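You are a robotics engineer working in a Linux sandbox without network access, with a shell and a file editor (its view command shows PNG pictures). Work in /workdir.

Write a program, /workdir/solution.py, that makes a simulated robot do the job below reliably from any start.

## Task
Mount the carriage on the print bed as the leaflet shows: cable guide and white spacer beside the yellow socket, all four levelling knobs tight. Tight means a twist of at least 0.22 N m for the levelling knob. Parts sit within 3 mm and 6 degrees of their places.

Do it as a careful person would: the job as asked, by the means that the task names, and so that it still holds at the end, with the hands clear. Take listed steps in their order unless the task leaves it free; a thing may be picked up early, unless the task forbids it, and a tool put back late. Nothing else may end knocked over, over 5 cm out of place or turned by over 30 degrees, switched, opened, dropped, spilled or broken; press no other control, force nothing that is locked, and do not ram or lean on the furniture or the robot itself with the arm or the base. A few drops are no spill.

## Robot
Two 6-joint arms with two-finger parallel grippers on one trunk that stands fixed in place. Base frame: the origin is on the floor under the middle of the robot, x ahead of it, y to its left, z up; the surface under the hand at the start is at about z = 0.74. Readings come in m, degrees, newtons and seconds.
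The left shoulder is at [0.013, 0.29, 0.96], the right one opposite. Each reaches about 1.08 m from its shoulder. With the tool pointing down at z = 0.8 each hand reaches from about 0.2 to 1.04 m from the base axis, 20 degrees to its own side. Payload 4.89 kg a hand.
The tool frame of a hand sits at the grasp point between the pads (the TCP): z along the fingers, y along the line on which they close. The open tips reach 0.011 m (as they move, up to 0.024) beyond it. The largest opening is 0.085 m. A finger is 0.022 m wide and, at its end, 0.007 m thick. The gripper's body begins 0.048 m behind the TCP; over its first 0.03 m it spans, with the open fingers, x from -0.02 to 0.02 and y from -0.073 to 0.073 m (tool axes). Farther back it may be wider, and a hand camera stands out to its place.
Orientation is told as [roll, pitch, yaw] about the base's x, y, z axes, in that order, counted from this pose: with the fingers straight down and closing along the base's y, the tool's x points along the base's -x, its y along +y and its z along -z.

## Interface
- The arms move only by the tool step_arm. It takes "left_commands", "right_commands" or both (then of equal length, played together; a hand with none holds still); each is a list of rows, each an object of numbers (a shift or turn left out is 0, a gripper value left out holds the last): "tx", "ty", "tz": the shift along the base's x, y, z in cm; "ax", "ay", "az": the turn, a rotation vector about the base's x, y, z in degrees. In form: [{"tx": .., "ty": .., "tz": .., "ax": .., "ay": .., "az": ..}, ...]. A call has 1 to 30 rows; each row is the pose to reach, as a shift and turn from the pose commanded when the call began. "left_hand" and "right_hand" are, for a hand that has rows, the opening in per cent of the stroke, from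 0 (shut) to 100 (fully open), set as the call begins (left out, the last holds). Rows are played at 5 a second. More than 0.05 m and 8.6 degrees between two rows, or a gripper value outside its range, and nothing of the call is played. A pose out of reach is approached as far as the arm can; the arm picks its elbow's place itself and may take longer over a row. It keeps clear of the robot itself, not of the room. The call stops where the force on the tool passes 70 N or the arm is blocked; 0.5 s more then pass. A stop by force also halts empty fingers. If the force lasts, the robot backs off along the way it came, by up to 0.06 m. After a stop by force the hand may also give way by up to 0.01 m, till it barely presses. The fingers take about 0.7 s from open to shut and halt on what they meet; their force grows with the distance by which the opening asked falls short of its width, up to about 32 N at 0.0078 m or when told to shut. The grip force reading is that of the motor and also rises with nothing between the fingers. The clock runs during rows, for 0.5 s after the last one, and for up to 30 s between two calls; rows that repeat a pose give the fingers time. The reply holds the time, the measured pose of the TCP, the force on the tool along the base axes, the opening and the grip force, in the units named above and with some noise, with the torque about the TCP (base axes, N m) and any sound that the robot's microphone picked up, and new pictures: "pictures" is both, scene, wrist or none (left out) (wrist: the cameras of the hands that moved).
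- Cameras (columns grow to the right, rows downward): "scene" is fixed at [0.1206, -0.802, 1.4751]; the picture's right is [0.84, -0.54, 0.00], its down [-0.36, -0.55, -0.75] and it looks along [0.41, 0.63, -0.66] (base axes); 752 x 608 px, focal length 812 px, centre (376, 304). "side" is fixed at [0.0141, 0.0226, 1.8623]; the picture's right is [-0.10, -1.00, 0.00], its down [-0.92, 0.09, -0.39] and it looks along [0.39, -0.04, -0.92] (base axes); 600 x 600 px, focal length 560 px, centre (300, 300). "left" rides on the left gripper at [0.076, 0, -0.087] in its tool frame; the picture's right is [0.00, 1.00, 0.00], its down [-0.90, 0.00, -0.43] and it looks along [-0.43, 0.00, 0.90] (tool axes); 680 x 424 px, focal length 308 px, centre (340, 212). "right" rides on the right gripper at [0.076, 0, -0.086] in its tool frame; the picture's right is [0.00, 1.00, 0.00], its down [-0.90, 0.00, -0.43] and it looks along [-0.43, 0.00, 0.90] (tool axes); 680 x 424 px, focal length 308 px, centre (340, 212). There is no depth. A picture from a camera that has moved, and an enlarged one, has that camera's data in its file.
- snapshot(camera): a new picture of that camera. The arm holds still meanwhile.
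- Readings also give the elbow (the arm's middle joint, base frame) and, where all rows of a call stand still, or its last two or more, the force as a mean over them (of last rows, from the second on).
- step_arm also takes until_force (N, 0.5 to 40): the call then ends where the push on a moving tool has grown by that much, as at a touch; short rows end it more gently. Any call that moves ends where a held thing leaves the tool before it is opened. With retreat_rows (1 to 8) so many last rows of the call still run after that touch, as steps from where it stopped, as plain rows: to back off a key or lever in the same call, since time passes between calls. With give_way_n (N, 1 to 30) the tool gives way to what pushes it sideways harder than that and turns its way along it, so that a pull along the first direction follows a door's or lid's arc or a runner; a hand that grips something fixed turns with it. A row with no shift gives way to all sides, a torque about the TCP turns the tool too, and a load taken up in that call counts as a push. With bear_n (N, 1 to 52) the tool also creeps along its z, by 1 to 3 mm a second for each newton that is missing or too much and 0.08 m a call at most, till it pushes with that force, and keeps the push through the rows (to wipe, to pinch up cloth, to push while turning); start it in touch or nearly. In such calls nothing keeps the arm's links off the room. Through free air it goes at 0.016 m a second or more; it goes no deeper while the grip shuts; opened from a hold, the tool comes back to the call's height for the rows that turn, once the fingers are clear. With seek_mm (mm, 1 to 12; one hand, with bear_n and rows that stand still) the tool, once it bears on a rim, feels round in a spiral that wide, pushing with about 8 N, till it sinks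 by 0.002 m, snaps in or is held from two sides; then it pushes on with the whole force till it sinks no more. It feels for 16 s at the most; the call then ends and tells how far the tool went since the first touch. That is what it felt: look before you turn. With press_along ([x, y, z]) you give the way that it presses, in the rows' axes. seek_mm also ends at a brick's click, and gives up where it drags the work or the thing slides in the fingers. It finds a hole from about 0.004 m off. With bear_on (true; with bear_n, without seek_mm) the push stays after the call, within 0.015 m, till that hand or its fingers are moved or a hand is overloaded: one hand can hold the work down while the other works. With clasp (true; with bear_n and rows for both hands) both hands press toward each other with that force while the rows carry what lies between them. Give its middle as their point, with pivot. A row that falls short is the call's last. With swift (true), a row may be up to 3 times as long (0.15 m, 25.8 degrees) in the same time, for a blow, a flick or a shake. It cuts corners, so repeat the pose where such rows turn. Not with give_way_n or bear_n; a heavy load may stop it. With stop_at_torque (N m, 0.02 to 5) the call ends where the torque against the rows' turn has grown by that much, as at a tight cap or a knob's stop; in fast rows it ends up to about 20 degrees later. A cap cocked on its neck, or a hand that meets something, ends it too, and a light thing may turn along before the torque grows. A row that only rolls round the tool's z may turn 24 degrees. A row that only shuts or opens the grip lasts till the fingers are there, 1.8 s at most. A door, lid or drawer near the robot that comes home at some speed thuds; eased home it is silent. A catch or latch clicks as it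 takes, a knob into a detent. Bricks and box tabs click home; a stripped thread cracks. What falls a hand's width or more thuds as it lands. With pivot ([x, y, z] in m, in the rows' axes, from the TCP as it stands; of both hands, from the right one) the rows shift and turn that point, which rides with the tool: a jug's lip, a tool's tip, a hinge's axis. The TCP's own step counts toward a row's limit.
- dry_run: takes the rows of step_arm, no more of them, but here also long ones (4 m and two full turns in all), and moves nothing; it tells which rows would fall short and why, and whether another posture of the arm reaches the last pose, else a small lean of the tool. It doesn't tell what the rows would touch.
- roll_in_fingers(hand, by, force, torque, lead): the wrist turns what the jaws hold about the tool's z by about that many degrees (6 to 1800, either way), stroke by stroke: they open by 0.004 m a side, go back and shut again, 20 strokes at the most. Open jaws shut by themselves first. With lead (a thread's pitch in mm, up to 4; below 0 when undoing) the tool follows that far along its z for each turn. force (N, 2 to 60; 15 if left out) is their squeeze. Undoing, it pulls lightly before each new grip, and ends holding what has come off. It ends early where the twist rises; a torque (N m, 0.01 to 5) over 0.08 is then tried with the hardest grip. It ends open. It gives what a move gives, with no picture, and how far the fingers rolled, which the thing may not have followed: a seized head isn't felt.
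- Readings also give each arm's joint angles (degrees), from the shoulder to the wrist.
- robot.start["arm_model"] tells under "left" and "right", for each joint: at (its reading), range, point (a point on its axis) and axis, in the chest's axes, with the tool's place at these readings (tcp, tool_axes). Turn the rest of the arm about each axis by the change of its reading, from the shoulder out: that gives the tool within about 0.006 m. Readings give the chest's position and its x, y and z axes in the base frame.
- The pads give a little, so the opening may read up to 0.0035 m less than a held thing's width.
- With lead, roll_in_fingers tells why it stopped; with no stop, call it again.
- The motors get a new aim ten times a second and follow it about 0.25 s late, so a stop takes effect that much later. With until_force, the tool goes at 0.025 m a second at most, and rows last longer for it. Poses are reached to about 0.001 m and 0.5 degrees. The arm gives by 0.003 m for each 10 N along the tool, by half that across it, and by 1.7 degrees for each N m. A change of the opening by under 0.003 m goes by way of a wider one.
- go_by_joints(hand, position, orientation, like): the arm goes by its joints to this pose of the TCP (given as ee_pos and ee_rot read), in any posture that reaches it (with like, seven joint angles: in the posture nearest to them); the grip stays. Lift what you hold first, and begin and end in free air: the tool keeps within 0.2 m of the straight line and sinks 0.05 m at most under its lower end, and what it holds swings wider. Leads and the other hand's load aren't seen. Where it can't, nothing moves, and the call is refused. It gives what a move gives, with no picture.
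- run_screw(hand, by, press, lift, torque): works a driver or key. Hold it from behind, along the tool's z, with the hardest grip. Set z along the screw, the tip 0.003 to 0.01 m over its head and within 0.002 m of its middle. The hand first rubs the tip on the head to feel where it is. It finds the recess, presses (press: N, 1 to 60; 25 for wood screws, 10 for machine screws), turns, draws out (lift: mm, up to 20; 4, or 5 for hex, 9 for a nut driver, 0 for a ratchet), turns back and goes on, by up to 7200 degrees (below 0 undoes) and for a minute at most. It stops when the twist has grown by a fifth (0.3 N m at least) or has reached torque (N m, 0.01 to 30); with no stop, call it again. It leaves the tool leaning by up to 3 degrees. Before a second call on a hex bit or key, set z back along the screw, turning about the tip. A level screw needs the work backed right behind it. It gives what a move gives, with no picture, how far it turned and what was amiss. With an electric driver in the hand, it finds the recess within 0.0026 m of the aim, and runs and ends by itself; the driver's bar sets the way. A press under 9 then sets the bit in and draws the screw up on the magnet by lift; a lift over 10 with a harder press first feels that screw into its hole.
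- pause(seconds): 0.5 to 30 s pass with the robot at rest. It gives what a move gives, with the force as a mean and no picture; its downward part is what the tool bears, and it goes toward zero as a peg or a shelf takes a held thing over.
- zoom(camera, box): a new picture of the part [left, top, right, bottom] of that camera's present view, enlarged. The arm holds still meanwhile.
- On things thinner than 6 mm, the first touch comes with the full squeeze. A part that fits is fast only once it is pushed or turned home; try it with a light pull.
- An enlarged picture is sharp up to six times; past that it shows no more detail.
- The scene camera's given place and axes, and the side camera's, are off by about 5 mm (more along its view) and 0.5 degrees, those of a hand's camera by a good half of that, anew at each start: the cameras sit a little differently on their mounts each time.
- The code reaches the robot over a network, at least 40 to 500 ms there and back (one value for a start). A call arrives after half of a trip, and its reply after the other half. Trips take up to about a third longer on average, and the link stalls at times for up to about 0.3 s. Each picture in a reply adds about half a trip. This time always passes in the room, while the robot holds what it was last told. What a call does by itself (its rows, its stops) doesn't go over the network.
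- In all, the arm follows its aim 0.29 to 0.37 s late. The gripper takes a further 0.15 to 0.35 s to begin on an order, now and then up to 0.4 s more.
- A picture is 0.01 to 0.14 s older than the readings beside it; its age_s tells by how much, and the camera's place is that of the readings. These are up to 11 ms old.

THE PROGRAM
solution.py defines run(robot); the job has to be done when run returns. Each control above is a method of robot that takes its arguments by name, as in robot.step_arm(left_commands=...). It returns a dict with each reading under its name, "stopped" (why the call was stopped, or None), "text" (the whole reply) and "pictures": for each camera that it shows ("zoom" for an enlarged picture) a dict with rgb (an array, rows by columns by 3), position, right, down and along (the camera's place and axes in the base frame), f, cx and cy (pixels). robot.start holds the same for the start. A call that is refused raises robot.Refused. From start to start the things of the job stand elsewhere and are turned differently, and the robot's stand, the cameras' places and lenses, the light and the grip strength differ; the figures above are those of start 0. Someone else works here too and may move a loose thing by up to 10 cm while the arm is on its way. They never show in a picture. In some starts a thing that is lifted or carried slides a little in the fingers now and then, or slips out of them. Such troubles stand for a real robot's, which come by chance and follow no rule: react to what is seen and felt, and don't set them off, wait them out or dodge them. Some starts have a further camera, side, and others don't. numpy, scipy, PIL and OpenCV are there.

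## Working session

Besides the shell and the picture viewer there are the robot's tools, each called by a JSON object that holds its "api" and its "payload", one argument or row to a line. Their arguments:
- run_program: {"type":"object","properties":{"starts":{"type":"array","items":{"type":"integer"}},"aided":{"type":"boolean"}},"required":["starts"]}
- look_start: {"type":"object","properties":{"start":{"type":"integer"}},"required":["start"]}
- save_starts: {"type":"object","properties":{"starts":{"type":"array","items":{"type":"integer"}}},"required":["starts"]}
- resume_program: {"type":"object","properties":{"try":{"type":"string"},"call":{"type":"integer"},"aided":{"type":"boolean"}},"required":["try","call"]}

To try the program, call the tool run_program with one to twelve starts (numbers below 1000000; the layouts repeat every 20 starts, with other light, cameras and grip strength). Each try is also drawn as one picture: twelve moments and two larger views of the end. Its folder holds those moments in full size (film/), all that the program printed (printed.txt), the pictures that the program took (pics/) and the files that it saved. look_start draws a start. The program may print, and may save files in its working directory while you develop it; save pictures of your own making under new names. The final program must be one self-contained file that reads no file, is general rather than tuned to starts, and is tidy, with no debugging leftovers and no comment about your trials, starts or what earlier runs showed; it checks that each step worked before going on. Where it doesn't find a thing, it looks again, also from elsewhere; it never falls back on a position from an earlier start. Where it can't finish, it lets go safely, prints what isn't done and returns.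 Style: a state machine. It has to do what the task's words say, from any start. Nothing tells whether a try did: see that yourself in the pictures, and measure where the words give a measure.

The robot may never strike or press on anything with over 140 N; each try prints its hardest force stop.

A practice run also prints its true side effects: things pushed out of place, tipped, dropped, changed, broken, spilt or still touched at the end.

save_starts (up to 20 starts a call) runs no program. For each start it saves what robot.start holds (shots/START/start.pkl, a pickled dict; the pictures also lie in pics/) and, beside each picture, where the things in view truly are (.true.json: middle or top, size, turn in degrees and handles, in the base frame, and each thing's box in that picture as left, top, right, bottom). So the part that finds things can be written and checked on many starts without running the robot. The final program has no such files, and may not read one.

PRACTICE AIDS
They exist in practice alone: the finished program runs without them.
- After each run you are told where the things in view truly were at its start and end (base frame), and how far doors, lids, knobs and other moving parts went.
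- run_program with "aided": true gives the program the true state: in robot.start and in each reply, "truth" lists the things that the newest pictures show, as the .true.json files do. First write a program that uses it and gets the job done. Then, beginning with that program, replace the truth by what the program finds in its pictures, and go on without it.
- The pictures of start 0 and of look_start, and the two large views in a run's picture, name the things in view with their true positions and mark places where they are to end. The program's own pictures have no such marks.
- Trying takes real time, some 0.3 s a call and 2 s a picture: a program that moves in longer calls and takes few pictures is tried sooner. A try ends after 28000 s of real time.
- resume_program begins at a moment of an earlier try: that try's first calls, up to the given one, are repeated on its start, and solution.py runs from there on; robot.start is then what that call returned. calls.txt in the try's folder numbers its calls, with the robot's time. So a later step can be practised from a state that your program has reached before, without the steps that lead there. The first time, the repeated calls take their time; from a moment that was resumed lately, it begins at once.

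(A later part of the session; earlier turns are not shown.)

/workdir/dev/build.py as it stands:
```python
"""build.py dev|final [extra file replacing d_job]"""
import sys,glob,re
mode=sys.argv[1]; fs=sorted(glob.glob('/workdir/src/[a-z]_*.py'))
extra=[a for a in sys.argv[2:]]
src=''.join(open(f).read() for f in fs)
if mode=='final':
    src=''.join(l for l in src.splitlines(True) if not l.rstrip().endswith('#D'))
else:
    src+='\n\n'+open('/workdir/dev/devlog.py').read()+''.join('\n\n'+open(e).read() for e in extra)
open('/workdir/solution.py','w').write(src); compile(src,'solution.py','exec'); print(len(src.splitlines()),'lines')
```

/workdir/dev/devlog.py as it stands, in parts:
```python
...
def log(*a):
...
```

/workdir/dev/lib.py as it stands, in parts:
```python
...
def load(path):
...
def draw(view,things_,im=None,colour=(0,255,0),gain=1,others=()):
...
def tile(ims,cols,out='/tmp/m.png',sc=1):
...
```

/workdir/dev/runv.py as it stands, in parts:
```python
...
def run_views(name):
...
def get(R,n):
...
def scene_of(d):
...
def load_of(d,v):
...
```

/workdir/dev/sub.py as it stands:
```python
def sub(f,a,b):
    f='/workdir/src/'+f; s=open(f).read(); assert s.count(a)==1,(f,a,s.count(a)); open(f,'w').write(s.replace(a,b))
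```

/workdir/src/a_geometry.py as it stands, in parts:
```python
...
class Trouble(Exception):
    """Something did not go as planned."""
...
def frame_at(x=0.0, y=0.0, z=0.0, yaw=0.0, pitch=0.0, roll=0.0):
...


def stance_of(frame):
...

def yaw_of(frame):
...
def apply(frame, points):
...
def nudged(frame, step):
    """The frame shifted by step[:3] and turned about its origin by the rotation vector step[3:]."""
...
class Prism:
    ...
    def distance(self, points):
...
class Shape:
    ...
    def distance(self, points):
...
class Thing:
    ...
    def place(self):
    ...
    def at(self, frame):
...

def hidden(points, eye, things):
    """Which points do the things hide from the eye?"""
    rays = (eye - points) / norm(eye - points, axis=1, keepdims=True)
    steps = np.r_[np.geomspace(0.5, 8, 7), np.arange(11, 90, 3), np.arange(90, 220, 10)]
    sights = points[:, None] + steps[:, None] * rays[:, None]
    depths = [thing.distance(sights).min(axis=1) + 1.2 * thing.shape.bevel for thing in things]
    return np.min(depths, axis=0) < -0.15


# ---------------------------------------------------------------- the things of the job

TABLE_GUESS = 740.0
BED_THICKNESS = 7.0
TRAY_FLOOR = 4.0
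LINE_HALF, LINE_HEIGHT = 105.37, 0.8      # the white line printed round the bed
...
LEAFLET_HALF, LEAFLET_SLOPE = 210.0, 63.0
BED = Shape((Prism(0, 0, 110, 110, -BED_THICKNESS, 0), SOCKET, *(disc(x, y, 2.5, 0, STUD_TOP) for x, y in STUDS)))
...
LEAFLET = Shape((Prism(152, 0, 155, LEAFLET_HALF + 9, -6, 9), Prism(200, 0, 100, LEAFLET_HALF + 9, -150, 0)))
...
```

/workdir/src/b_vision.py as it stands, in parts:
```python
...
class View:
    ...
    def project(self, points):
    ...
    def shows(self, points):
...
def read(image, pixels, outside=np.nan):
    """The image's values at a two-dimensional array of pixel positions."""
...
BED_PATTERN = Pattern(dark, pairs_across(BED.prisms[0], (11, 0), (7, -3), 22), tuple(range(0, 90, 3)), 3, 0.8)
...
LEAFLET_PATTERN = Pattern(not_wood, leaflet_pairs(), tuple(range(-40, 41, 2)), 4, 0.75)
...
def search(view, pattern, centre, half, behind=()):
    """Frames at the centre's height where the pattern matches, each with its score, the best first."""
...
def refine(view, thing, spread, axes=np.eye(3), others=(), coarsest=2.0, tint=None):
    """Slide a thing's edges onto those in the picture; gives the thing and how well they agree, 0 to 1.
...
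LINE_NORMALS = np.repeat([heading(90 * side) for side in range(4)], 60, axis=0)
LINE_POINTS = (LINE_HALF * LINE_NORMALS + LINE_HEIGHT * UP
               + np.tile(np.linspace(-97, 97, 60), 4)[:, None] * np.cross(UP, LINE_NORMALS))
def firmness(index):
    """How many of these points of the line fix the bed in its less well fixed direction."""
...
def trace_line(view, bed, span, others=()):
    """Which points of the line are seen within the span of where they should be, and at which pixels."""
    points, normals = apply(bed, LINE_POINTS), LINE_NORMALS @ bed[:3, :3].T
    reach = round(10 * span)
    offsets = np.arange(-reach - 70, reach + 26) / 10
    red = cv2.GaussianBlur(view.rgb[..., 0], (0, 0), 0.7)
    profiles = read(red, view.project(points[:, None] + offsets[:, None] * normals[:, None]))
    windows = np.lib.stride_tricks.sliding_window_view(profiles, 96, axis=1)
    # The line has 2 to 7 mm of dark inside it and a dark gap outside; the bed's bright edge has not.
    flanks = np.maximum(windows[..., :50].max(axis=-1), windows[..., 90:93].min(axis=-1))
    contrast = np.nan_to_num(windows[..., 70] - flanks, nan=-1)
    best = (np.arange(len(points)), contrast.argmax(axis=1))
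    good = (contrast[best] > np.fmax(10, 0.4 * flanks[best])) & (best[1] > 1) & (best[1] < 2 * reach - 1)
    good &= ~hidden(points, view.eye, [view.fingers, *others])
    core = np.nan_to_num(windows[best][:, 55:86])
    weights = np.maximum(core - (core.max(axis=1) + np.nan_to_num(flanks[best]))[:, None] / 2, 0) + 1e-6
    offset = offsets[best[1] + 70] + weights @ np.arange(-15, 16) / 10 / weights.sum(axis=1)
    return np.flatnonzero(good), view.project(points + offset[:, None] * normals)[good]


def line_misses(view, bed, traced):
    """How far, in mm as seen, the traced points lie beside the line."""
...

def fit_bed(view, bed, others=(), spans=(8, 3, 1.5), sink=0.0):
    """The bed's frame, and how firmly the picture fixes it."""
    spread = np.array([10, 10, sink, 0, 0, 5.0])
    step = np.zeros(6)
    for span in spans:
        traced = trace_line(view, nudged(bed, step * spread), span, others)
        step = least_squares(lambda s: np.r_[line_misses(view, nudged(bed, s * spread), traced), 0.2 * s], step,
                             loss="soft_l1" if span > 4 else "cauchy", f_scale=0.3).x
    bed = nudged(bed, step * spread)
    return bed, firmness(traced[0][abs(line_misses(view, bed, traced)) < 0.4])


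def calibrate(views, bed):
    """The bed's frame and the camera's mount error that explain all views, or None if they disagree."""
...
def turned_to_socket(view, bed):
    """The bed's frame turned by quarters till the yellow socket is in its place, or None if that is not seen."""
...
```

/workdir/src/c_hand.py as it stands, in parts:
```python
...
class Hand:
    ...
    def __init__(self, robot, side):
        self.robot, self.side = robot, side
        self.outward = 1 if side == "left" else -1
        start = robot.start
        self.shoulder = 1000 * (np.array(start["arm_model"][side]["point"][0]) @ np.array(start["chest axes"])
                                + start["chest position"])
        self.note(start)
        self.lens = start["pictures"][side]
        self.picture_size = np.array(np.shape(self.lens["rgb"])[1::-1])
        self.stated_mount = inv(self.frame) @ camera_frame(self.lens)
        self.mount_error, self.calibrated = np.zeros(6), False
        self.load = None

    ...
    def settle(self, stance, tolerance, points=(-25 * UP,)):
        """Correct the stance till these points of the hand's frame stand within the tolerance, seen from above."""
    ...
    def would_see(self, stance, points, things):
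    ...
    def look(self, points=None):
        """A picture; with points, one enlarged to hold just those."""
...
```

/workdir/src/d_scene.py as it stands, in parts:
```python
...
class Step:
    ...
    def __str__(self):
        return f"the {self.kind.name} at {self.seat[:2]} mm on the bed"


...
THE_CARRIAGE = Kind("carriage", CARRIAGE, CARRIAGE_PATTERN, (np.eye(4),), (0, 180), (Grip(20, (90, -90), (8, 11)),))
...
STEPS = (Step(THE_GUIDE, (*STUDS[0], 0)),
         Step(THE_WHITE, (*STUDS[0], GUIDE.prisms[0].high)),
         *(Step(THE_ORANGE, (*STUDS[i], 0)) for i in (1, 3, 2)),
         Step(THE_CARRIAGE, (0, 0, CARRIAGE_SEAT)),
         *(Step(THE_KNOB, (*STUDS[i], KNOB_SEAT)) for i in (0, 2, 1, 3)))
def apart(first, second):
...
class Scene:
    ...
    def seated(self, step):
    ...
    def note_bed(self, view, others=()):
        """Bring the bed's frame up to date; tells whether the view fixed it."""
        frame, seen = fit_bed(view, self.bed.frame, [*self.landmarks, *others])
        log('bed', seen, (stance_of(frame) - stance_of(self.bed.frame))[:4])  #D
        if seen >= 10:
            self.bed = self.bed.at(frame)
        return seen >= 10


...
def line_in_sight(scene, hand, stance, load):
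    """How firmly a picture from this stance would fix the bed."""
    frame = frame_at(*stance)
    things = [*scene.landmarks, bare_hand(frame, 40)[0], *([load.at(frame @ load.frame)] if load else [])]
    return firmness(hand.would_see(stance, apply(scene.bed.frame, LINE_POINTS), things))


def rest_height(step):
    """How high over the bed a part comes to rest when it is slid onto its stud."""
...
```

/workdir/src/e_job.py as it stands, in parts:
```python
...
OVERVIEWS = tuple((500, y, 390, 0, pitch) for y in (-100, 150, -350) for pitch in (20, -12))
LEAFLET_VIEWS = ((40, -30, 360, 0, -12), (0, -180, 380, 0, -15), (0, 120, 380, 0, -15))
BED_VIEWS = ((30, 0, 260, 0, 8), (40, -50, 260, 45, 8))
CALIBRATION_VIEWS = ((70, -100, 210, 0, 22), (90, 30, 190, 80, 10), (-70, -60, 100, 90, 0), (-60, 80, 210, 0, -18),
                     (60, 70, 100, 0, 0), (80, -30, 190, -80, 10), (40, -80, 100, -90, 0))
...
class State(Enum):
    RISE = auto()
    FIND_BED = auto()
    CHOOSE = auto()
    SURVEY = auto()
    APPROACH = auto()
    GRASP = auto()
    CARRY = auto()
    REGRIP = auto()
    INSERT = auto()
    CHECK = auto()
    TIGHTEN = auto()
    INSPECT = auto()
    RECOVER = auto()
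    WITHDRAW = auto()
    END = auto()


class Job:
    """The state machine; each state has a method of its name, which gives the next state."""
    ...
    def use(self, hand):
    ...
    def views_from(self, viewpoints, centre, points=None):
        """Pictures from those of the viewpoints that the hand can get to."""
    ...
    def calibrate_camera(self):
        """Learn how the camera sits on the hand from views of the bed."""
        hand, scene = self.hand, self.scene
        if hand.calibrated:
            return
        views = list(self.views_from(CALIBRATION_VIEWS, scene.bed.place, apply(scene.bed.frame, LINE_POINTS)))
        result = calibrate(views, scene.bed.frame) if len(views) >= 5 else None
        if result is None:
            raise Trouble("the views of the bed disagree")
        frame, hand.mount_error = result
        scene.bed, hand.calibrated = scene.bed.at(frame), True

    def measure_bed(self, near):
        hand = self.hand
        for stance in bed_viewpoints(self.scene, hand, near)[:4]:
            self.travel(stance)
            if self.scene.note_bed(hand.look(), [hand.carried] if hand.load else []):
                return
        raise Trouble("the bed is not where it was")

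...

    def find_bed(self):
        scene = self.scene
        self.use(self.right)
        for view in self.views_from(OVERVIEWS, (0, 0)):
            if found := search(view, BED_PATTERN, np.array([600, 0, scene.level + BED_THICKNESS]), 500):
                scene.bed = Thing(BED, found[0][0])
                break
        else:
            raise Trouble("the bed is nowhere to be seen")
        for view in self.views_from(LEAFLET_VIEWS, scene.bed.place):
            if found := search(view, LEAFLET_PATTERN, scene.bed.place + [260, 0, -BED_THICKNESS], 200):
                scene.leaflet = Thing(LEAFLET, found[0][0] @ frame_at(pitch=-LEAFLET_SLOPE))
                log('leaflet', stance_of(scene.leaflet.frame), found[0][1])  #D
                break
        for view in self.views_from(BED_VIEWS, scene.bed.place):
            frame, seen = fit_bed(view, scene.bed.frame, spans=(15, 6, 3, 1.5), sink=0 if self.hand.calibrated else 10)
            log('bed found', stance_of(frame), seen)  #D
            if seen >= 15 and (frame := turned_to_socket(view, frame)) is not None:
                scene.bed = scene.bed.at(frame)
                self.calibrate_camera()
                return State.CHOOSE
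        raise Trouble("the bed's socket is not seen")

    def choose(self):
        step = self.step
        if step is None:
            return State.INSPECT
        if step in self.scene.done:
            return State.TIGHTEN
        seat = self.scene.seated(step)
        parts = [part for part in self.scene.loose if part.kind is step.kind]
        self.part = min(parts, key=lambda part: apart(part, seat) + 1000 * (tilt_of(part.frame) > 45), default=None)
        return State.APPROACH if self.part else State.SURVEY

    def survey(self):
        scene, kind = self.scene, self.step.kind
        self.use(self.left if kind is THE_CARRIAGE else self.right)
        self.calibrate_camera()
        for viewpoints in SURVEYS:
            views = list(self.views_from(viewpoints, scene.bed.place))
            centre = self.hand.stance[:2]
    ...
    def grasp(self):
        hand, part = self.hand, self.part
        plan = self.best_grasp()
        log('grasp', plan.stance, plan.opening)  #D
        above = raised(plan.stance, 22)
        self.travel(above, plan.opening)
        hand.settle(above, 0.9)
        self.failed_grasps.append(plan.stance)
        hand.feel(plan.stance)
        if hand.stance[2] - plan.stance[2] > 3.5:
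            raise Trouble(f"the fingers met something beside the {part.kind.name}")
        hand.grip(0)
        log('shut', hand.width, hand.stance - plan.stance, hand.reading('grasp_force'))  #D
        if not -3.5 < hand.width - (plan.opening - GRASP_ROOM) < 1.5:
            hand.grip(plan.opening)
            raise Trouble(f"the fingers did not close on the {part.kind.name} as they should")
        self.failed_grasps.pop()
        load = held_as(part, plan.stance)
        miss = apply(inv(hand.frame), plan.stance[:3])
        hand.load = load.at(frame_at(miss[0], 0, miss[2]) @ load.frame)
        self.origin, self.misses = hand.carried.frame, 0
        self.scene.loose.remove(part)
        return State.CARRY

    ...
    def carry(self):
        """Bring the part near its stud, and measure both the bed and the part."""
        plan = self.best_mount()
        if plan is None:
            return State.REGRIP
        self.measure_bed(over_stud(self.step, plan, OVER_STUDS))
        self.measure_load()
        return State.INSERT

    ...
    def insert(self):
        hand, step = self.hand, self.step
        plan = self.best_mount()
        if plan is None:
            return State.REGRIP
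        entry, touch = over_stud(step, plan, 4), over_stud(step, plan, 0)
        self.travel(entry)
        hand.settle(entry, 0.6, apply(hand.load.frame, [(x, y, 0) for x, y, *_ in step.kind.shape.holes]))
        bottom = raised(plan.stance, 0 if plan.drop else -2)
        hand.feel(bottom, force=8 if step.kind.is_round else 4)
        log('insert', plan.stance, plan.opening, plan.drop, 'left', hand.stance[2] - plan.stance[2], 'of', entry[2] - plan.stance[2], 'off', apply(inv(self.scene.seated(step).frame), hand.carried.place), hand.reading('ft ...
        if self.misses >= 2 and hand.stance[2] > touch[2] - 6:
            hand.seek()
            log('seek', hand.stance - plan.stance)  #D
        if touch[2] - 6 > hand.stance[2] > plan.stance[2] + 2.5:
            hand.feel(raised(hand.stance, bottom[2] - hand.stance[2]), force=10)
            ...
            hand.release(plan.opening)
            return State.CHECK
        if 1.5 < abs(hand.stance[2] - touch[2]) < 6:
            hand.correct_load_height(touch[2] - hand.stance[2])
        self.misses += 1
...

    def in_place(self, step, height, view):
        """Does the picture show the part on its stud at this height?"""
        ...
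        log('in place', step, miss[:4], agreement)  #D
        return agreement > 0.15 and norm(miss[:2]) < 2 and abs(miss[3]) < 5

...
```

View /tmp/m.png

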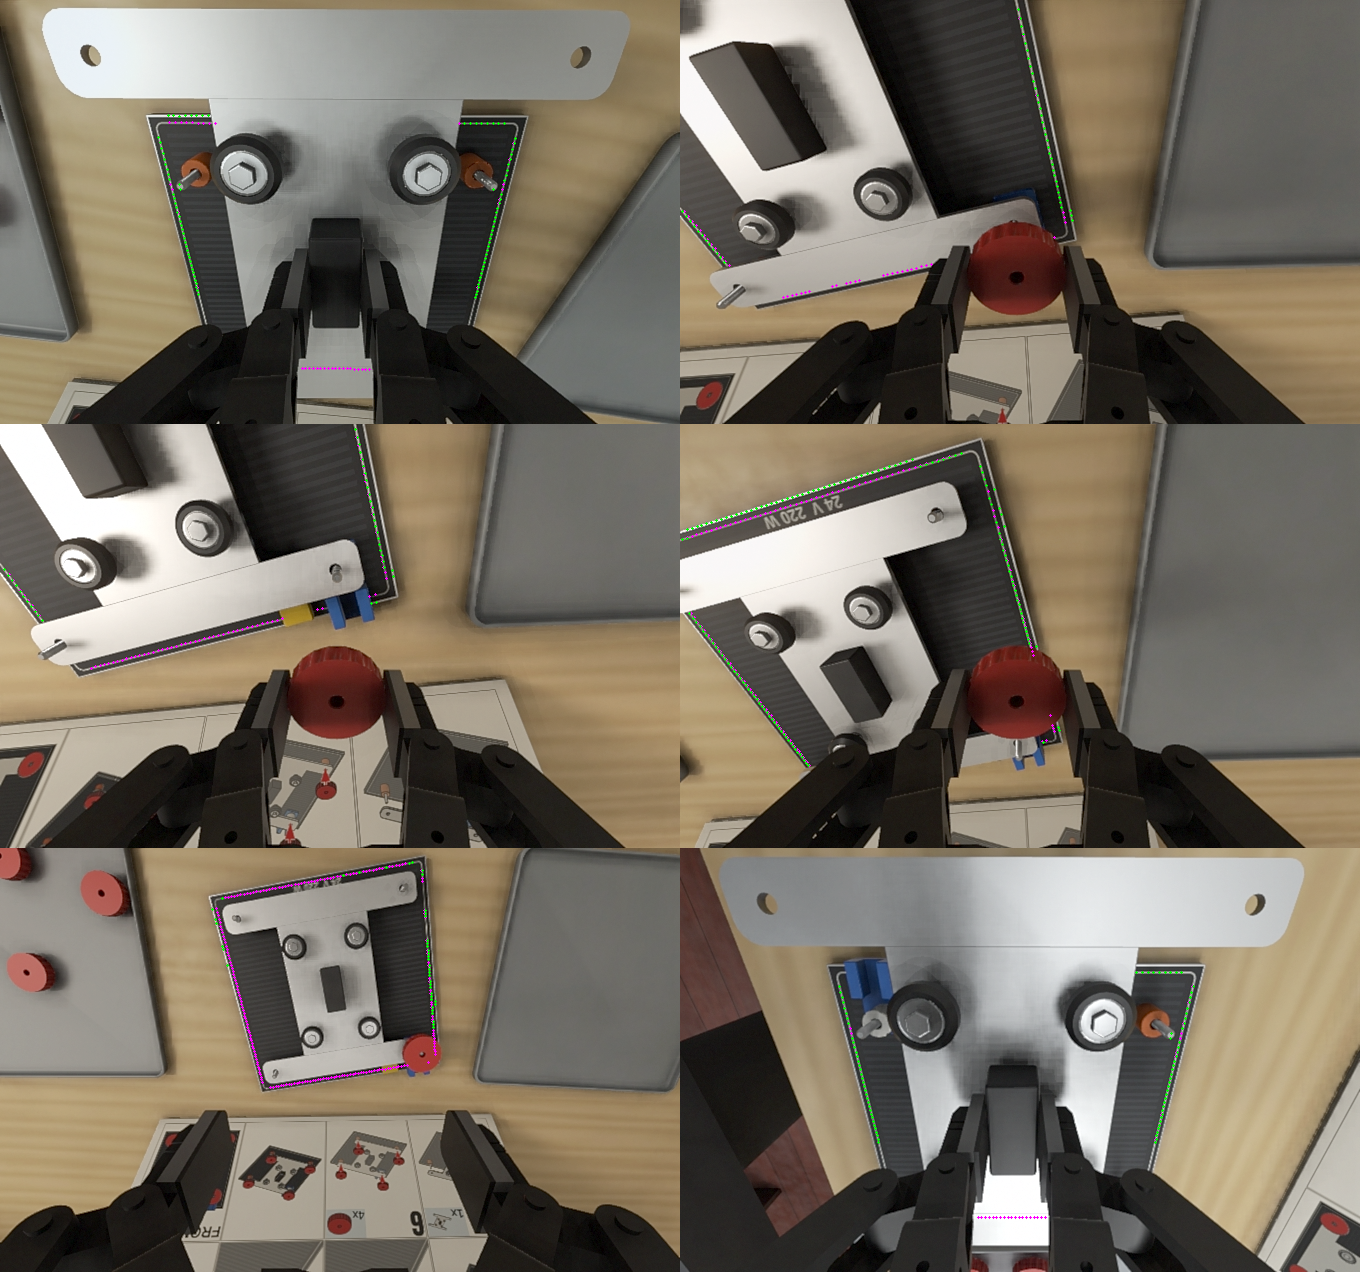

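```bash
cd /workdir/dev && python - <<'E'
from sub import sub
s=open('/workdir/src/a_geometry.py').read()
i=s.index('def hidden('); j=s.index('# ---------------------------------------------------------------- the things of the job')
s=s[:i]+'''def hidden(points, eye, things):
    """Which points do the things hide from the eye?"""
    ranges = norm(eye - points, axis=1)
    gone, covered = np.full(len(points), 0.5), np.zeros(len(points), bool)
    for _ in range(30):
        going = ~covered & (gone < ranges)
        sights = points[going] + (gone / ranges)[going, None] * (eye - points[going])
        room = np.min([thing.distance(sights) + 1.2 * thing.shape.bevel for thing in things], axis=0)
        covered[going] = room < -0.15
        gone[going] += np.maximum(room, np.minimum(0.5 * gone[going], 2.5))
    return covered


'''+s[j:]
open('/workdir/src/a_geometry.py','w').write(s)
sub('b_vision.py','''    # The line has 2 to 7 mm of dark inside it and a dark gap outside; the bed's bright edge has not.
    flanks = np.maximum(windows[..., :50].max(axis=-1), windows[..., 90:93].min(axis=-1))
    contrast = np.nan_to_num(windows[..., 70] - flanks, nan=-1)
    best = (np.arange(len(points)), contrast.argmax(axis=1))
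    good = (contrast[best] > np.fmax(10, 0.4 * flanks[best])) & (best[1] > 1) & (best[1] < 2 * reach - 1)
''','''    # The line is dark on both sides. A wide span takes in the bed's bright edge too, which has the line inside it.
    inner = windows[..., :50].max(axis=-1) if span > 3 else windows[..., 48:51].min(axis=-1)
    flanks = np.maximum(inner, windows[..., 90:93].min(axis=-1))
    contrast = np.nan_to_num((windows[..., 70] - flanks) / (flanks + 15), nan=-1)
    ranking = np.minimum(contrast, 0.6) - offsets[70:-25] / 50 if span > 3 else contrast
    best = (np.arange(len(points)), ranking.argmax(axis=1))
    good = (contrast[best] > 0.25) & (best[1] > 1) & (best[1] < 2 * reach - 1)
''')
sub('b_vision.py','''def fit_bed(view, bed, others=(), spans=(8, 3, 1.5), sink=0.0):
    """The bed's frame, and how firmly the picture fixes it."""
    spread = np.array([10, 10, sink, 0, 0, 5.0])
''','''def fit_bed(view, bed, others=(), spans=(15, 6, 3, 1.5), sink=0.0):
    """The bed's frame, and the points of the line that agree with it."""
    spread = np.array([spans[0], spans[0], sink, 0, 0, spans[0] / 2])
''')
sub('b_vision.py',"return bed, firmness(traced[0][abs(line_misses(view, bed, traced)) < 0.4])","return bed, traced[0][abs(line_misses(view, bed, traced)) < 0.4]")
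E
cat > t9.py <<'E'
from runv import *
for name in sys.argv[1:]:
    R=run_views(name); 
    txt=open(f'/workdir/runs/{name}/log.txt').read().splitlines()
    ns=[int(a.split('PIC ')[1].split()[0]) for a,b in zip(txt,txt[1:]) if 'PIC' in a and '] bed ' in b]
    b0=[R[n]['bed'] for n in ns if R[n]['done']==[0]][0]; rng=np.random.default_rng(0)
    for n in ns:
        d=R[n]
        if d['bed'] is None or not np.any(d['error']): continue
        v=get(R,n); sc=scene_of(d); sc.bed=sc.bed.at(b0); oth=[*sc.landmarks,*load_of(d,v)]; t=time.time()
        P=apply(b0,LINE_POINTS); ok=v.shows(P)&~hidden(P,v.eye,[v.fingers,*oth]); t=time.time()-t
        f,i=fit_bed(v,b0,oth,spans=(2.5,1.5)); 
        g,k=fit_bed(v,nudged(b0,np.r_[rng.uniform(-6,6,2),0,0,0,rng.uniform(-2,2)]),oth)
        print(n,len(d['done']),d['load'] and d['load'][0][:5],'vis',ok.sum(),firmness(ok),'narrow',len(i),firmness(i),(stance_of(f)-stance_of(b0))[[0,1,3]].round(1),'wide',len(k),firmness(k),(stance_of(g)-stance_of(b0))[[0,1,3]].round(1),round(t,2))
E
python t9.py 016_start5 016_start0 | sed 's/  */ /g'
```

```text
15 0 cable vis 83 40 narrow 81 38 [ 0. 0. -0.] wide 81 38 [ 0. 0. -0.] 0.04
19 1 white vis 92 42 narrow 90 42 [ 0.1 0.3 -0.1] wide 90 42 [ 0.1 0.3 -0.1] 0.04
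26 2 None vis 226 106 narrow 136 67 [ 0.3 0. -0. ] wide 137 67 [ 0.3 0. -0. ] 0.04
30 2 orang vis 87 32 narrow 66 30 [ 0.2 0.3 -0. ] wide 66 30 [ 0.2 0.3 -0. ] 0.04
32 2 orang vis 88 31 narrow 84 29 [ 0.3 0.3 -0. ] wide 84 29 [ 0.3 0.3 -0. ] 0.04
36 3 orang vis 131 58 narrow 108 52 [-0.1 -0.1 -0.1] wide 108 52 [-0.1 -0.1 -0.1] 0.05
40 4 orang vis 173 65 narrow 106 52 [ 0.1 -0. -0. ] wide 106 52 [ 0.1 -0. -0. ] 0.06
53 5 carri vis 82 1 narrow 41 0 [-1. 0.1 0. ] wide 14 0 [-152.4 -25.4 0.1] 0.08
54 5 carri vis 88 18 narrow 52 17 [-0.5 0. 0. ] wide 52 17 [-0.5 0. 0. ] 0.08
56 5 carri vis 80 0 narrow 40 0 [-0.9 -0. -0. ] wide 17 0 [-157.1 -26.1 -0.1] 0.07
57 5 carri vis 84 18 narrow 72 16 [-0.3 -0.1 0.1] wide 72 16 [-0.3 -0.1 0.1] 0.07
61 6 level vis 72 25 narrow 47 0 [ 0. -0.1 -0. ] wide 47 0 [ 2.3 0.3 -0.1] 0.09
62 6 level vis 81 35 narrow 79 35 [-0.3 0.2 -0.1] wide 79 35 [-0.3 0.2 -0.1] 0.08
63 6 level vis 135 55 narrow 123 45 [ 0. -0.2 -0. ] wide 123 45 [ 0. -0.2 -0. ] 0.08
65 6 level vis 55 3 narrow 51 0 [-0. -0. -0.] wide 52 0 [-1.1 -0.2 -0. ] 0.08
66 6 level vis 82 36 narrow 81 37 [-0.2 0.1 -0.1] wide 81 37 [-0.2 0.1 -0.1] 0.08
67 6 level vis 133 55 narrow 121 45 [-0.1 -0. -0. ] wide 121 45 [-0.1 -0. -0. ] 0.07
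69 6 level vis 58 4 narrow 53 0 [-0.1 0. -0.1] wide 52 0 [-4.5 -0.7 -0.1] 0.13
70 6 level vis 82 36 narrow 80 36 [-0.3 0.2 -0.1] wide 80 36 [-0.3 0.2 -0.1] 0.07
71 6 level vis 135 56 narrow 122 46 [-0.1 -0.4 -0.1] wide 122 46 [-0.2 -0.4 -0.1] 0.07
78 6 None vis 226 106 narrow 120 60 [-0.2 0.2 0.1] wide 119 59 [-0.2 0.2 0.1] 0.07
79 6 None vis 225 105 narrow 154 62 [-0.2 0.1 0. ] wide 155 63 [-0.2 0.1 0. ] 0.08
83 6 None vis 226 106 narrow 113 55 [-0.2 0.2 0.1] wide 114 55 [-0.2 0.2 0.1] 0.06
84 6 None vis 225 105 narrow 164 71 [-0.4 -0.2 0.1] wide 164 71 [-0.4 -0.2 0.1] 0.07
92 6 None vis 226 106 narrow 117 53 [-0.2 0.1 0.1] wide 117 54 [-0.2 0.1 0.1] 0.04
96 6 level vis 82 31 narrow 78 31 [-0.5 0.1 0.1] wide 78 31 [-0.5 0.1 0.1] 0.08
97 6 level vis 80 38 narrow 79 39 [-0.5 0.1 0.1] wide 39 0 [5.2 1. 0. ] 0.08
98 6 level vis 85 40 narrow 51 13 [-0.3 -0. 0.1] wide 52 14 [-0.3 -0. 0.1] 0.08
99 6 level vis 141 60 narrow 60 2 [-0.2 0.1 0. ] wide 60 2 [-0.2 0.1 0. ] 0.09
103 6 None vis 226 106 narrow 125 61 [-0.2 0.3 0.1] wide 125 62 [-0.2 0.3 0.1] 0.07
104 6 None vis 225 105 narrow 153 64 [-0.2 0.1 0. ] wide 153 64 [-0.2 0.1 0. ] 0.07
112 6 None vis 226 106 narrow 113 53 [-0.1 0. 0.1] wide 113 53 [-0.1 0. 0.1] 0.07
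116 6 level vis 83 32 narrow 79 32 [-0.3 0.4 0.1] wide 79 32 [-0.3 0.4 0.1] 0.07
117 6 level vis 80 39 narrow 78 39 [-0.1 0.4 0.1] wide 40 1 [4.2 1.1 0.1] 0.07
118 6 level vis 95 41 narrow 79 39 [-0.6 0.1 0.1] wide 42 0 [4.2 0.9 0.1] 0.08
119 6 level vis 138 59 narrow 59 2 [-0.3 -0. 0. ] wide 59 2 [-0.3 -0. 0. ] 0.09
123 6 None vis 226 106 narrow 120 59 [-0.3 0.2 0.1] wide 121 60 [-0.3 0.2 0.1] 0.08
124 6 None vis 225 105 narrow 158 66 [-0.3 0.2 0. ] wide 157 65 [-0.3 0.2 0. ] 0.07
14 0 cable vis 92 44 narrow 89 43 [-0. -0. 0.] wide 89 43 [-0. -0. 0.] 0.04
18 1 white vis 140 62 narrow 123 55 [0.3 0.1 0. ] wide 122 54 [0.3 0.1 0. ] 0.04
20 1 white vis 141 63 narrow 115 46 [ 0.5 0.3 -0. ] wide 115 46 [ 0.5 0.3 -0. ] 0.04
24 2 orang vis 172 81 narrow 135 63 [ 0.1 -0.3 -0.1] wide 135 63 [ 0.1 -0.3 -0.1] 0.04
28 3 orang vis 156 67 narrow 130 53 [0.1 0.2 0. ] wide 130 53 [0.1 0.2 0. ] 0.05
34 4 None vis 226 106 narrow 111 45 [-0.2 0. -0.1] wide 112 45 [-0.2 -0. -0.1] 0.05
38 4 orang vis 147 70 narrow 102 49 [-0.6 -0.7 -0.1] wide 102 49 [-0.6 -0.7 -0.1] 0.06
40 4 orang vis 147 70 narrow 119 56 [-0.2 -0.2 -0.1] wide 119 56 [-0.2 -0.2 -0.1] 0.06
53 5 carri vis 81 1 narrow 40 0 [-0.2 0.1 -0.2] wide 8 0 [-2.5 -1.4 -0.3] 0.09
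54 5 carri vis 89 17 narrow 52 16 [-0.1 0.2 -0.3] wide 52 16 [-0.1 -1.3 -0.3] 0.07
55 5 carri vis 71 13 narrow 39 10 [-0.6 0.2 -0.2] wide 40 10 [-0.6 0.2 -0.2] 0.07
56 5 carri vis 84 9 narrow 43 6 [-0.9 0.4 -0.3] wide 44 8 [-0.9 -0.8 -0.3] 0.08
59 5 None vis 226 106 narrow 110 47 [-0.5 -0.1 -0.1] wide 109 46 [-0.5 -0.1 -0.1] 0.06
63 5 carri vis 82 1 narrow 41 0 [-0.7 0.3 -0.2] wide 9 0 [-150.8 -0.9 -0.2] 0.08
64 5 carri vis 88 18 narrow 52 16 [-0.2 0.2 -0.3] wide 52 16 [-0.2 -1.5 -0.3] 0.08
66 5 carri vis 83 1 narrow 41 0 [-0.5 0.3 -0.2] wide 8 0 [-132.6 -0.8 -0.2] 0.09
67 5 carri vis 86 18 narrow 50 16 [-0.4 -0. -0.3] wide 50 16 [-0.4 -1.6 -0.3] 0.06
69 5 carri vis 81 1 narrow 40 0 [-0.5 0.3 -0.2] wide 8 0 [-7. 0.2 -0.2] 0.09
70 5 carri vis 86 17 narrow 51 16 [-0.2 0.2 -0.3] wide 51 16 [-0.2 0.2 -0.3] 0.06
76 6 level vis 85 33 narrow 80 33 [ 0. -0.4 -0.1] wide 47 0 [ 3.6 -0.3 -0.1] 0.06
77 6 level vis 82 38 narrow 49 12 [ 0. -0.4 -0.1] wide 49 12 [ 0. -0.4 -0.1] 0.07
78 6 level vis 107 42 narrow 43 1 [-0.3 -0.2 0.1] wide 43 1 [-0.9 -0.2 0.1] 0.07
79 6 level vis 147 63 narrow 88 26 [-0.1 -0.2 -0. ] wide 88 26 [-0.1 -0.2 -0. ] 0.09
96 6 None vis 226 106 narrow 97 46 [-0.2 0.1 -0.1] wide 97 46 [-0.2 0.1 -0.1] 0.08
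97 6 None vis 225 105 narrow 110 48 [-0.1 0. -0.1] wide 109 48 [-0.1 0. -0.1] 0.07
114 6 None vis 226 106 narrow 95 44 [-0.1 -0.3 -0.1] wide 94 43 [-0.1 -0.3 -0.1] 0.07
115 6 None vis 225 105 narrow 118 55 [-0.2 -0.1 -0.1] wide 117 54 [-0.2 -0.1 -0.1] 0.08
```

```bash
cd /workdir/dev && cat > t10.py <<'E'
from runv import *
for name,ns in (('016_start5',(15,26,36,40,53,54,57,62,63)),('016_start0',(14,24,34,53,54,64,76,79)),('016_start7',(49,50,51,52))):
    R=run_views(name)
    for n in ns:
        d=R[n]; v=get(R,n); sc=scene_of(d); b0=R[49 if name.endswith('7') else 53]['bed'] if d['side']=='left' else R[15]['bed']; oth=[*sc.landmarks,*load_of(d,v)]
        tr=trace_line(v,b0,2.5,oth); m=line_misses(v,b0,tr)
        print(name,n,d['side'],round(d['stance'][2]),round(b0[2,3],2),[ (k,int((tr[0]//60==k).sum()),round(float(np.median(m[tr[0]//60==k])),2)) for k in range(4) if (tr[0]//60==k).sum()>3])
E
python t10.py; grep -h calib ../runs/01[456]*/log.txt | sed 's/  */ /g'; cat > /tmp/a.py <<'E'
import json,glob
for f in sorted(glob.glob('/workdir/runs/016_start5/pics/*left.json'))[:3]: print(f,json.load(open(f)))
E
python /tmp/a.py | cut -c1-600
```

```text
016_start5 15 right 826 746.78 [(0, 9, 0.08), (1, 43, 0.09), (2, 30, -0.13)]
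016_start5 26 right 1000 746.78 [(0, 15, 0.26), (1, 19, -0.08), (2, 39, 0.08), (3, 50, 0.29)]
016_start5 36 right 825 746.78 [(0, 32, 0.06), (2, 20, 0.11), (3, 54, -0.2)]
016_start5 40 right 825 746.78 [(0, 47, -0.46), (2, 54, -0.14), (3, 52, -0.05)]
016_start5 53 left 836 746.02 [(0, 41, -0.01), (2, 39, -0.21)]
016_start5 54 left 846 746.02 [(0, 35, -0.1), (2, 35, -0.14), (3, 16, -0.01)]
016_start5 57 left 846 746.02 [(0, 33, -0.24), (2, 34, -0.09), (3, 16, 0.16)]
016_start5 62 right 836 746.78 [(0, 11, 0.49), (1, 45, 0.34), (2, 24, -0.29)]
016_start5 63 right 849 746.78 [(0, 41, -0.16), (2, 37, 0.24), (3, 45, -0.2)]
016_start0 14 right 826 747.41 [(0, 15, 0.03), (1, 43, -0.02), (2, 31, 0.01)]
016_start0 24 right 825 747.41 [(0, 60, -0.35), (1, 28, 0.28), (2, 10, 0.71), (3, 50, 0.26)]
016_start0 34 right 1000 747.41 [(0, 10, 0.41), (1, 21, 0.44), (2, 29, 0.11), (3, 49, -0.22)]
016_start0 53 left 837 746.39 [(0, 40, -0.41), (2, 40, 0.69)]
016_start0 54 left 846 746.39 [(0, 36, -0.31), (2, 36, 0.62), (3, 15, 0.1)]
016_start0 64 left 845 746.39 [(0, 36, -0.35), (2, 36, 0.8), (3, 16, 0.05)]
016_start0 76 right 822 747.41 [(1, 32, -0.0), (2, 47, 0.38)]
016_start0 79 right 849 747.41 [(0, 31, -0.32), (1, 4, 0.51), (2, 31, 0.27), (3, 25, -0.05)]
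016_start7 49 left 837 745.97 [(0, 42, -0.13), (2, 39, -0.31)]
016_start7 50 left 846 745.97 [(0, 35, -0.11), (1, 9, 0.11), (2, 34, -0.03)]
016_start7 51 left 856 745.97 [(0, 27, -0.04), (1, 6, 0.15), (2, 28, -0.07)]
016_start7 52 left 841 745.97 [(0, 37, 0.2), (2, 37, -0.25), (3, 13, -0.29)]
[41] calib [416.95 76.25 746.56 -89.44 0. 0. ] [-2.77 -1.58 -8.63 -0.05 -0.07 0.15] [201, 195, 150, 143, 125, 179, 125]
[44] calib [634.92 13.48 746.73 -80.43 0. 0. ] [ 0.37 -0.84 -1.41 -0.23 0.35 -0.08] [213, 159, 181, 175, 127, 204, 103]
[233] calib [634.43 13.42 746. -80.47 0. 0. ] [ 1.05 -1.74 1.25 0.09 0.25 -0.18] [202, 211, 173, 201, 111, 184, 107]
[41] calib [416.78 76.05 747.48 -89.35 0. 0. ] [-2.78 -1.5 -9.53 -0.06 -0.07 0.05] [209, 196, 191, 198, 126, 214, 72]
[302] calib [416.83 75.94 746.63 -89.54 0. 0. ] [-0.98 -2.7 3.52 0.27 -0.13 0.25] [208, 195, 177, 76, 86, 191, 100]
[45] calib [634.97 13.53 746.64 -80.55 0. 0. ] [ 0.41 -0.93 -1.32 -0.25 0.33 0.03] [211, 187, 203, 191, 127, 174, 117]
[271] calib [634.32 13.39 745.98 -80.4 0. 0. ] [ 0.6 -1.66 1.34 0.12 0.34 -0.22] [197, 137, 170, 193, 117, 188, 66]
[40] calib [416.75 76.17 747.41 -89.34 0. 0. ] [-2.78 -1.39 -9.37 -0.02 -0.05 0.06] [195, 197, 126, 182, 81, 213, 67]
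[344] calib [416.89 75.96 746.39 -89.59 0. 0. ] [-1.11 -2.84 3.84 0.27 -0.11 0.28] [109, 190, 170, 97, 115, 196, 102]
[44] calib [634.96 13.56 746.78 -80.54 0. 0. ] [ 0.37 -0.84 -1.45 -0.24 0.35 0.03] [211, 167, 194, 205, 124, 165, 116]
[324] calib [634.55 13.45 746.02 -80.45 0. 0. ] [ 0.88 -1.84 1.26 0.04 0.29 -0.19] [201, 206, 112, 198, 115, 185, 80]
[49] calib [399.07 82.81 746.9 -0.9 0. 0. ] [-0.82 1.1 1.31 -0.07 0.07 0.09] [207, 203, 189, 191, 127, 198, 117]
[394] calib [398.56 82.61 745.97 -0.79 0. 0. ] [ 2.73 -0.86 1.05 -0.03 0.01 -0.17] [160, 198, 173, 195, 120, 189, 73]
/workdir/runs/016_start5/pics/000_left.json {'position': [0.5719, 0.1674, 1.0916], 'right': [-0.0005, 1.0, -0.0011], 'down': [0.902, 0.001, 0.4316], 'along': [0.4316, -0.0007, -0.902], 'f': 307.9, 'cx': 340.0, 'cy': 212.0, 'age_s': 0.098}
/workdir/runs/016_start5/pics/262_left.json {'position': [0.6323, 0.3424, 1.1705], 'right': [0.0002, 1.0, 0.0028], 'down': [1.0, -0.0002, 0.0092], 'along': [0.0092, 0.0028, -1.0], 'f': 307.9, 'cx': 340.0, 'cy': 212.0, 'age_s': 0.098}
/workdir/runs/016_start5/pics/265_left.json {'position': [0.5883, 0.3433, 1.145], 'right': [-0.0023, 1.0, 0.0022], 'down': [0.9022, 0.0012, 0.4313], 'along': [0.4313, 0.003, -0.9022], 'f': 307.9, 'cx': 340.0, 'cy': 212.0, 'age_s': 0.105}
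```

```bash
cd /workdir/dev && python - <<'E'
from sub import sub
sub('d_scene.py','''        frame, seen = fit_bed(view, self.bed.frame, [*self.landmarks, *others])
        log('bed', seen, (stance_of(frame) - stance_of(self.bed.frame))[:4])  #D
        if seen >= 10:
            self.bed = self.bed.at(frame)
        return seen >= 10
''','''        for spans, enough in (((2.5, 1.5), 6), ((15, 6, 3, 1.5), 15)):
            frame, agreeing = fit_bed(view, self.bed.frame, [*self.landmarks, *others], spans)
            log('bed', len(agreeing), firmness(agreeing), (stance_of(frame) - stance_of(self.bed.frame))[:4])  #D
            if len(agreeing) >= 45 and firmness(agreeing) >= enough:
                self.bed = self.bed.at(frame)
                return True
        return False
''')
sub('d_scene.py','''    return firmness(hand.would_see(stance, apply(scene.bed.frame, LINE_POINTS), things))
''','''    inner, outer = (hand.would_see(stance, apply(scene.bed.frame, LINE_POINTS + side * LINE_NORMALS), things)
                    for side in (-2.5, 2.5))
    return firmness(inner & outer)
''')
sub('c_hand.py','''        self.mount_error, self.calibrated = np.zeros(6), False
''','''        self.mount_error = np.zeros(6)
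        self.bed_height = None      # by this arm's readings, once its camera is calibrated
''')
sub('e_job.py','''        if hand.calibrated:
            return
        views = list(self.views_from(CALIBRATION_VIEWS, scene.bed.place, apply(scene.bed.frame, LINE_POINTS)))
        result = calibrate(views, scene.bed.frame) if len(views) >= 5 else None
        if result is None:
            raise Trouble("the views of the bed disagree")
        frame, hand.mount_error = result
        scene.bed, hand.calibrated = scene.bed.at(frame), True
''','''        if hand.bed_height is None:
            views = list(self.views_from(CALIBRATION_VIEWS, scene.bed.place, apply(scene.bed.frame, LINE_POINTS)))
            result = calibrate(views, scene.bed.frame) if len(views) >= 5 else None
            if result is None:
                raise Trouble("the views of the bed disagree")
            scene.bed.frame, hand.mount_error = result
            hand.bed_height = scene.bed.place[2]
        scene.bed.frame[2, 3] = hand.bed_height
''')
s=open('/workdir/src/e_job.py').read()
i=s.index('    def find_bed(self):'); j=s.index('    def choose(self):')
s=s[:i]+'''    def find_bed(self):
        scene, known = self.scene, self.scene.bed
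        self.use(self.right)
        pattern, centre, half = BED_PATTERN, np.array([600, 0, scene.level + BED_THICKNESS]), 500
        if scene.done:
            pattern, centre, half = replace(BED_PATTERN, enough=0.55), known.place, 130
        for view in self.views_from(OVERVIEWS, (0, 0)):
            if found := search(view, pattern, centre, half):
                frame = found[0][0]
                log('bed pattern', stance_of(frame), found[0][1])  #D
                break
        else:
            raise Trouble("the bed is nowhere to be seen")
        if scene.done:
            frame = frame @ frame_at(yaw=90 * round((yaw_of(known.frame) - yaw_of(frame)) / 90))
        scene.bed = Thing(BED, frame)
        return State.FIND_LEAFLET

    def find_leaflet(self):
        scene = self.scene
        for view in self.views_from(LEAFLET_VIEWS, scene.bed.place):
            if found := search(view, LEAFLET_PATTERN, scene.bed.place + [260, 0, -BED_THICKNESS], 200):
                scene.leaflet = Thing(LEAFLET, found[0][0] @ frame_at(pitch=-LEAFLET_SLOPE))
                log('leaflet', stance_of(scene.leaflet.frame), found[0][1])  #D
                break
        return State.MEASURE_BED

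    def measure_bed(self):
        """Find the bed's exact place and, while nothing is mounted, which way its socket lies."""
        scene = self.scene
        if self.hand.bed_height:
            self.calibrate_camera()
        for view in self.views_from(BED_VIEWS, scene.bed.place, apply(scene.bed.frame, 1.3 * LINE_POINTS)):
            frame, agreeing = fit_bed(view, scene.bed.frame, sink=0 if self.hand.bed_height else 10)
            log('bed found', stance_of(frame), len(agreeing), firmness(agreeing))  #D
            if firmness(agreeing) >= 15 and (scene.done or (frame := turned_to_socket(view, frame)) is not None):
                scene.bed.frame = frame
                self.calibrate_camera()
                return State.RECHECK if self.troubles else State.CHOOSE
        raise Trouble("the bed's line or its socket is not seen")

    def recheck(self):
        """After a trouble, the part may be on its stud all the same."""
        step = self.step
        if step and step not in self.scene.done:
            if self.in_place(step, rest_height(step), self.hand.look(self.scene.seated(step).skin)):
                self.scene.done.append(step)
        return State.CHOOSE

'''+s[j:]
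s=s.replace('self.measure_bed(','self.update_bed(').replace('def measure_bed(self, near):\n','def update_bed(self, near):\n        """See from near this stance where exactly the bed stands now."""\n')
s=s.replace("    FIND_BED = auto()\n","    FIND_BED = auto()\n    FIND_LEAFLET = auto()\n    MEASURE_BED = auto()\n    RECHECK = auto()\n")
open('/workdir/src/e_job.py','w').write(s)
sub('e_job.py','''        hand.settle(above, 0.9)
''','''        seen, agreement = refine(hand.look(part.skin), part, (2, 2, 0, 0, 0, 0 if part.kind.is_round else 3))
        log('still there', seen.middle - part.middle, agreement)  #D
        if agreement < 0.2 or apart(seen, part) > 2.5:
            raise Trouble(f"the {part.kind.name} is not where it was")
        hand.settle(above, 0.9)
''')
sub('e_job.py','''        if self.misses >= 2 and hand.stance[2] > touch[2] - 6:
''','''        on_top = abs(hand.stance[2] - touch[2]) < 6
        as_expected = abs(hand.stance[2] - touch[2]) < 1.8
        if on_top and self.misses + as_expected > (step.kind is THE_CARRIAGE):
''')
sub('e_job.py',"        if 1.5 < abs(hand.stance[2] - touch[2]) < 6:\n","        if 1.8 < abs(hand.stance[2] - touch[2]) < 6:\n")
E
cat > t11.py <<'E'
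from runv import *
# in_place agreement on empty and filled seats
for name in sys.argv[1:]:
    R=run_views(name); job=Job.__new__(Job)
    txt=open(f'/workdir/runs/{name}/log.txt').read().splitlines()
    ns=[int(a.split('PIC ')[1].split()[0]) for a,b in zip(txt,txt[1:]) if 'PIC' in a and ('] in place' in b or 'bed found' in b)]
    for n in ns[1:12]:
        d=R[n]; v=get(R,n); job.scene=scene_of(d); k=len(job.scene.done)
        for st in STEPS[k:k+2]:
            job.scene.done=list(STEPS[:STEPS.index(st)]); print(n,end=' '); job.in_place(st,rest_height(st),v)
E
python t11.py 016_start5 016_start0 | sed 's/ mm on the bed//; s/  */ /g'
```

```text
17 in place the cable guide at (-80, 80) [-0.79 0.91 0. 0.5 ] 0.3586584881618152
17 in place the white spacer at (-80, 80) [-0.51 1.49 0. 0. ] 0.023983835443589945
21 in place the white spacer at (-80, 80) [0.68 0.28 0. 0. ] 0.336961149886709
21 in place the orange spacer at (80, 80) [0. 0. 0. 0.] 0.0
26 in place the orange spacer at (80, 80) [-0.8 -1.41 0. 0. ] 0.3460946342817772
26 in place the orange spacer at (-80, -80) [-0.01 1.01 0. 0. ] 0.07683975993938522
34 in place the orange spacer at (80, 80) [ 0.9 0.77 0. -0. ] 0.3521920499210996
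34 in place the orange spacer at (-80, -80) [ 0. 0. 0. -0.] 0.0
38 in place the orange spacer at (-80, -80) [1.1 0.24 0. 0. ] 0.3338886900770198
38 in place the orange spacer at (80, -80) [-0. -0. 0. 0.] 0.0
42 in place the orange spacer at (80, -80) [-0.21 -0.31 0. -0. ] 0.36845091056946944
42 in place the carriage at (0, 0) [ 0.16 -0.63 0. -1.03] 0.1304407792580671
59 in place the carriage at (0, 0) [ 0.32 -1.19 0. 0.01] 0.4218756697365094
59 in place the levelling knob at (-80, 80) [0. 0. 0. 0.] 0.0
73 in place the levelling knob at (-80, 80) [-1.33 4.24 0. 0. ] 0.42904303818882716
73 in place the levelling knob at (80, -80) [0. 0. 0. 0.] 0.0
74 in place the levelling knob at (-80, 80) [-1.62 4.09 0. 0. ] 0.39434776477311195
74 in place the levelling knob at (80, -80) [0. 0. 0. 0.] 0.0
78 in place the levelling knob at (-80, 80) [ 1.13 -1.09 0. 0. ] 0.06717757080490612
78 in place the levelling knob at (80, -80) [-1.45 1.36 0. 0. ] 0.07360632135389013
79 in place the levelling knob at (-80, 80) [-0.56 -2.31 0. 0. ] 0.02944210200289484
79 in place the levelling knob at (80, -80) [-0.86 -2.19 0. 0. ] 0.13554399067733558
16 in place the cable guide at (-80, 80) [ 0.15 -0.3 0. -0.34] 0.34270962866204735
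16 in place the white spacer at (-80, 80) [-0.86 2.09 0. 0. ] 0.034235965993862603
22 in place the white spacer at (-80, 80) [-0.18 0.36 0. -0. ] 0.32652869423430786
22 in place the orange spacer at (80, 80) [ 0. 0. 0. -0.] 0.0
26 in place the orange spacer at (80, 80) [ 0.27 -0.35 0. 0. ] 0.34893470205849664
26 in place the orange spacer at (-80, -80) [-0. 0. 0. 0.] 0.0
30 in place the orange spacer at (-80, -80) [ 0.38 -0.12 0. 0. ] 0.33893755065358017
30 in place the orange spacer at (80, -80) [0. 0. 0. 0.] 0.0
34 in place the orange spacer at (80, -80) [ 1.56 -2.28 0. -0. ] 0.2821123304991746
34 in place the carriage at (0, 0) [-1.38 1.97 0. -0.15] 0.09472024480264453
42 in place the orange spacer at (80, -80) [-0.29 -0.45 0. 0. ] 0.35316601411489473
42 in place the carriage at (0, 0) [-0.32 -1.57 0. -0.23] 0.10092695713945368
59 in place the carriage at (0, 0) [-1.69 2.08 0. -0.45] 0.10954068229359062
59 in place the levelling knob at (-80, 80) [0.62 1.59 0. 0. ] 0.0854495672289272
72 in place the carriage at (0, 0) [ 0.59 0.67 0. -0.22] 0.4014518491277371
72 in place the levelling knob at (-80, 80) [ 0. 0. 0. -0.] 0.0
96 in place the levelling knob at (-80, 80) [-1.79 -0.98 0. -0. ] 0.14010050345350297
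96 in place the levelling knob at (80, -80) [ 0.59 0.91 0. -0. ] 0.06564736410393067
97 in place the levelling knob at (-80, 80) [-1.55 -0.43 0. -0. ] 0.08033224747155261
97 in place the levelling knob at (80, -80) [ 1.23 0.96 0. -0. ] 0.10311300258563198
114 in place the levelling knob at (-80, 80) [-2.43 -1.8 0. 0. ] 0.14489183304423905
114 in place the levelling knob at (80, -80) [0.82 1.92 0. 0. ] 0.09992094098844365
```

```bash
cd /workdir/dev && python - <<'E'
from runv import *
ims=[]
for name,n in (('016_start5',26),('016_start0',34)):
    R=run_views(name); d=R[n]; v=get(R,n); sc=scene_of(d); st=STEPS[len(sc.done)]; e=sc.seated(st)
    u=v.project(e.middle).astype(int); im=draw(v,[]); 
    ims.append(cv2.resize(im[max(0,u[1]-70):u[1]+70,u[0]-100:u[0]+100],None,fx=3,fy=3))
    print([ (t['name'],t['centre']) for t in d['truth'] if 'tall' in t['name']])
tile(ims,2)
E
```

```text
[('tall spacer', [0.741, -0.164, 0.749]), ('tall spacer', [0.698, -0.292, 0.753]), ('tall spacer', [0.569, -0.404, 0.753])]
[('tall spacer', [0.498, -0.004, 0.756]), ('tall spacer', [0.336, 0.155, 0.756]), ('tall spacer', [0.448, -0.356, 0.753])]
```

View /tmp/m.png

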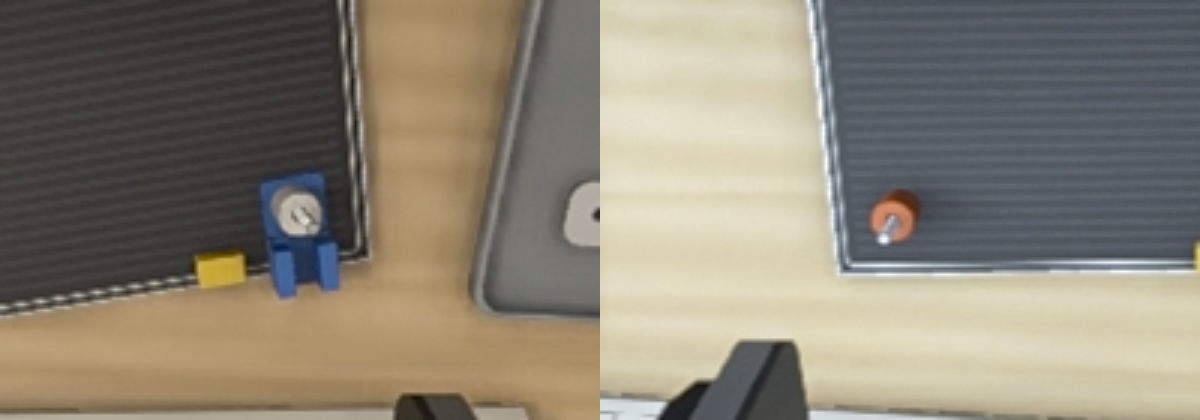

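```bash
cd /workdir/dev && python - <<'E'
from sub import sub
sub('e_job.py',"return agreement > 0.15 and norm(miss[:2]) < 2","return agreement > 0.21 and norm(miss[:2]) < 2.2")
E
python build.py dev
```

```text
1532 lines
```

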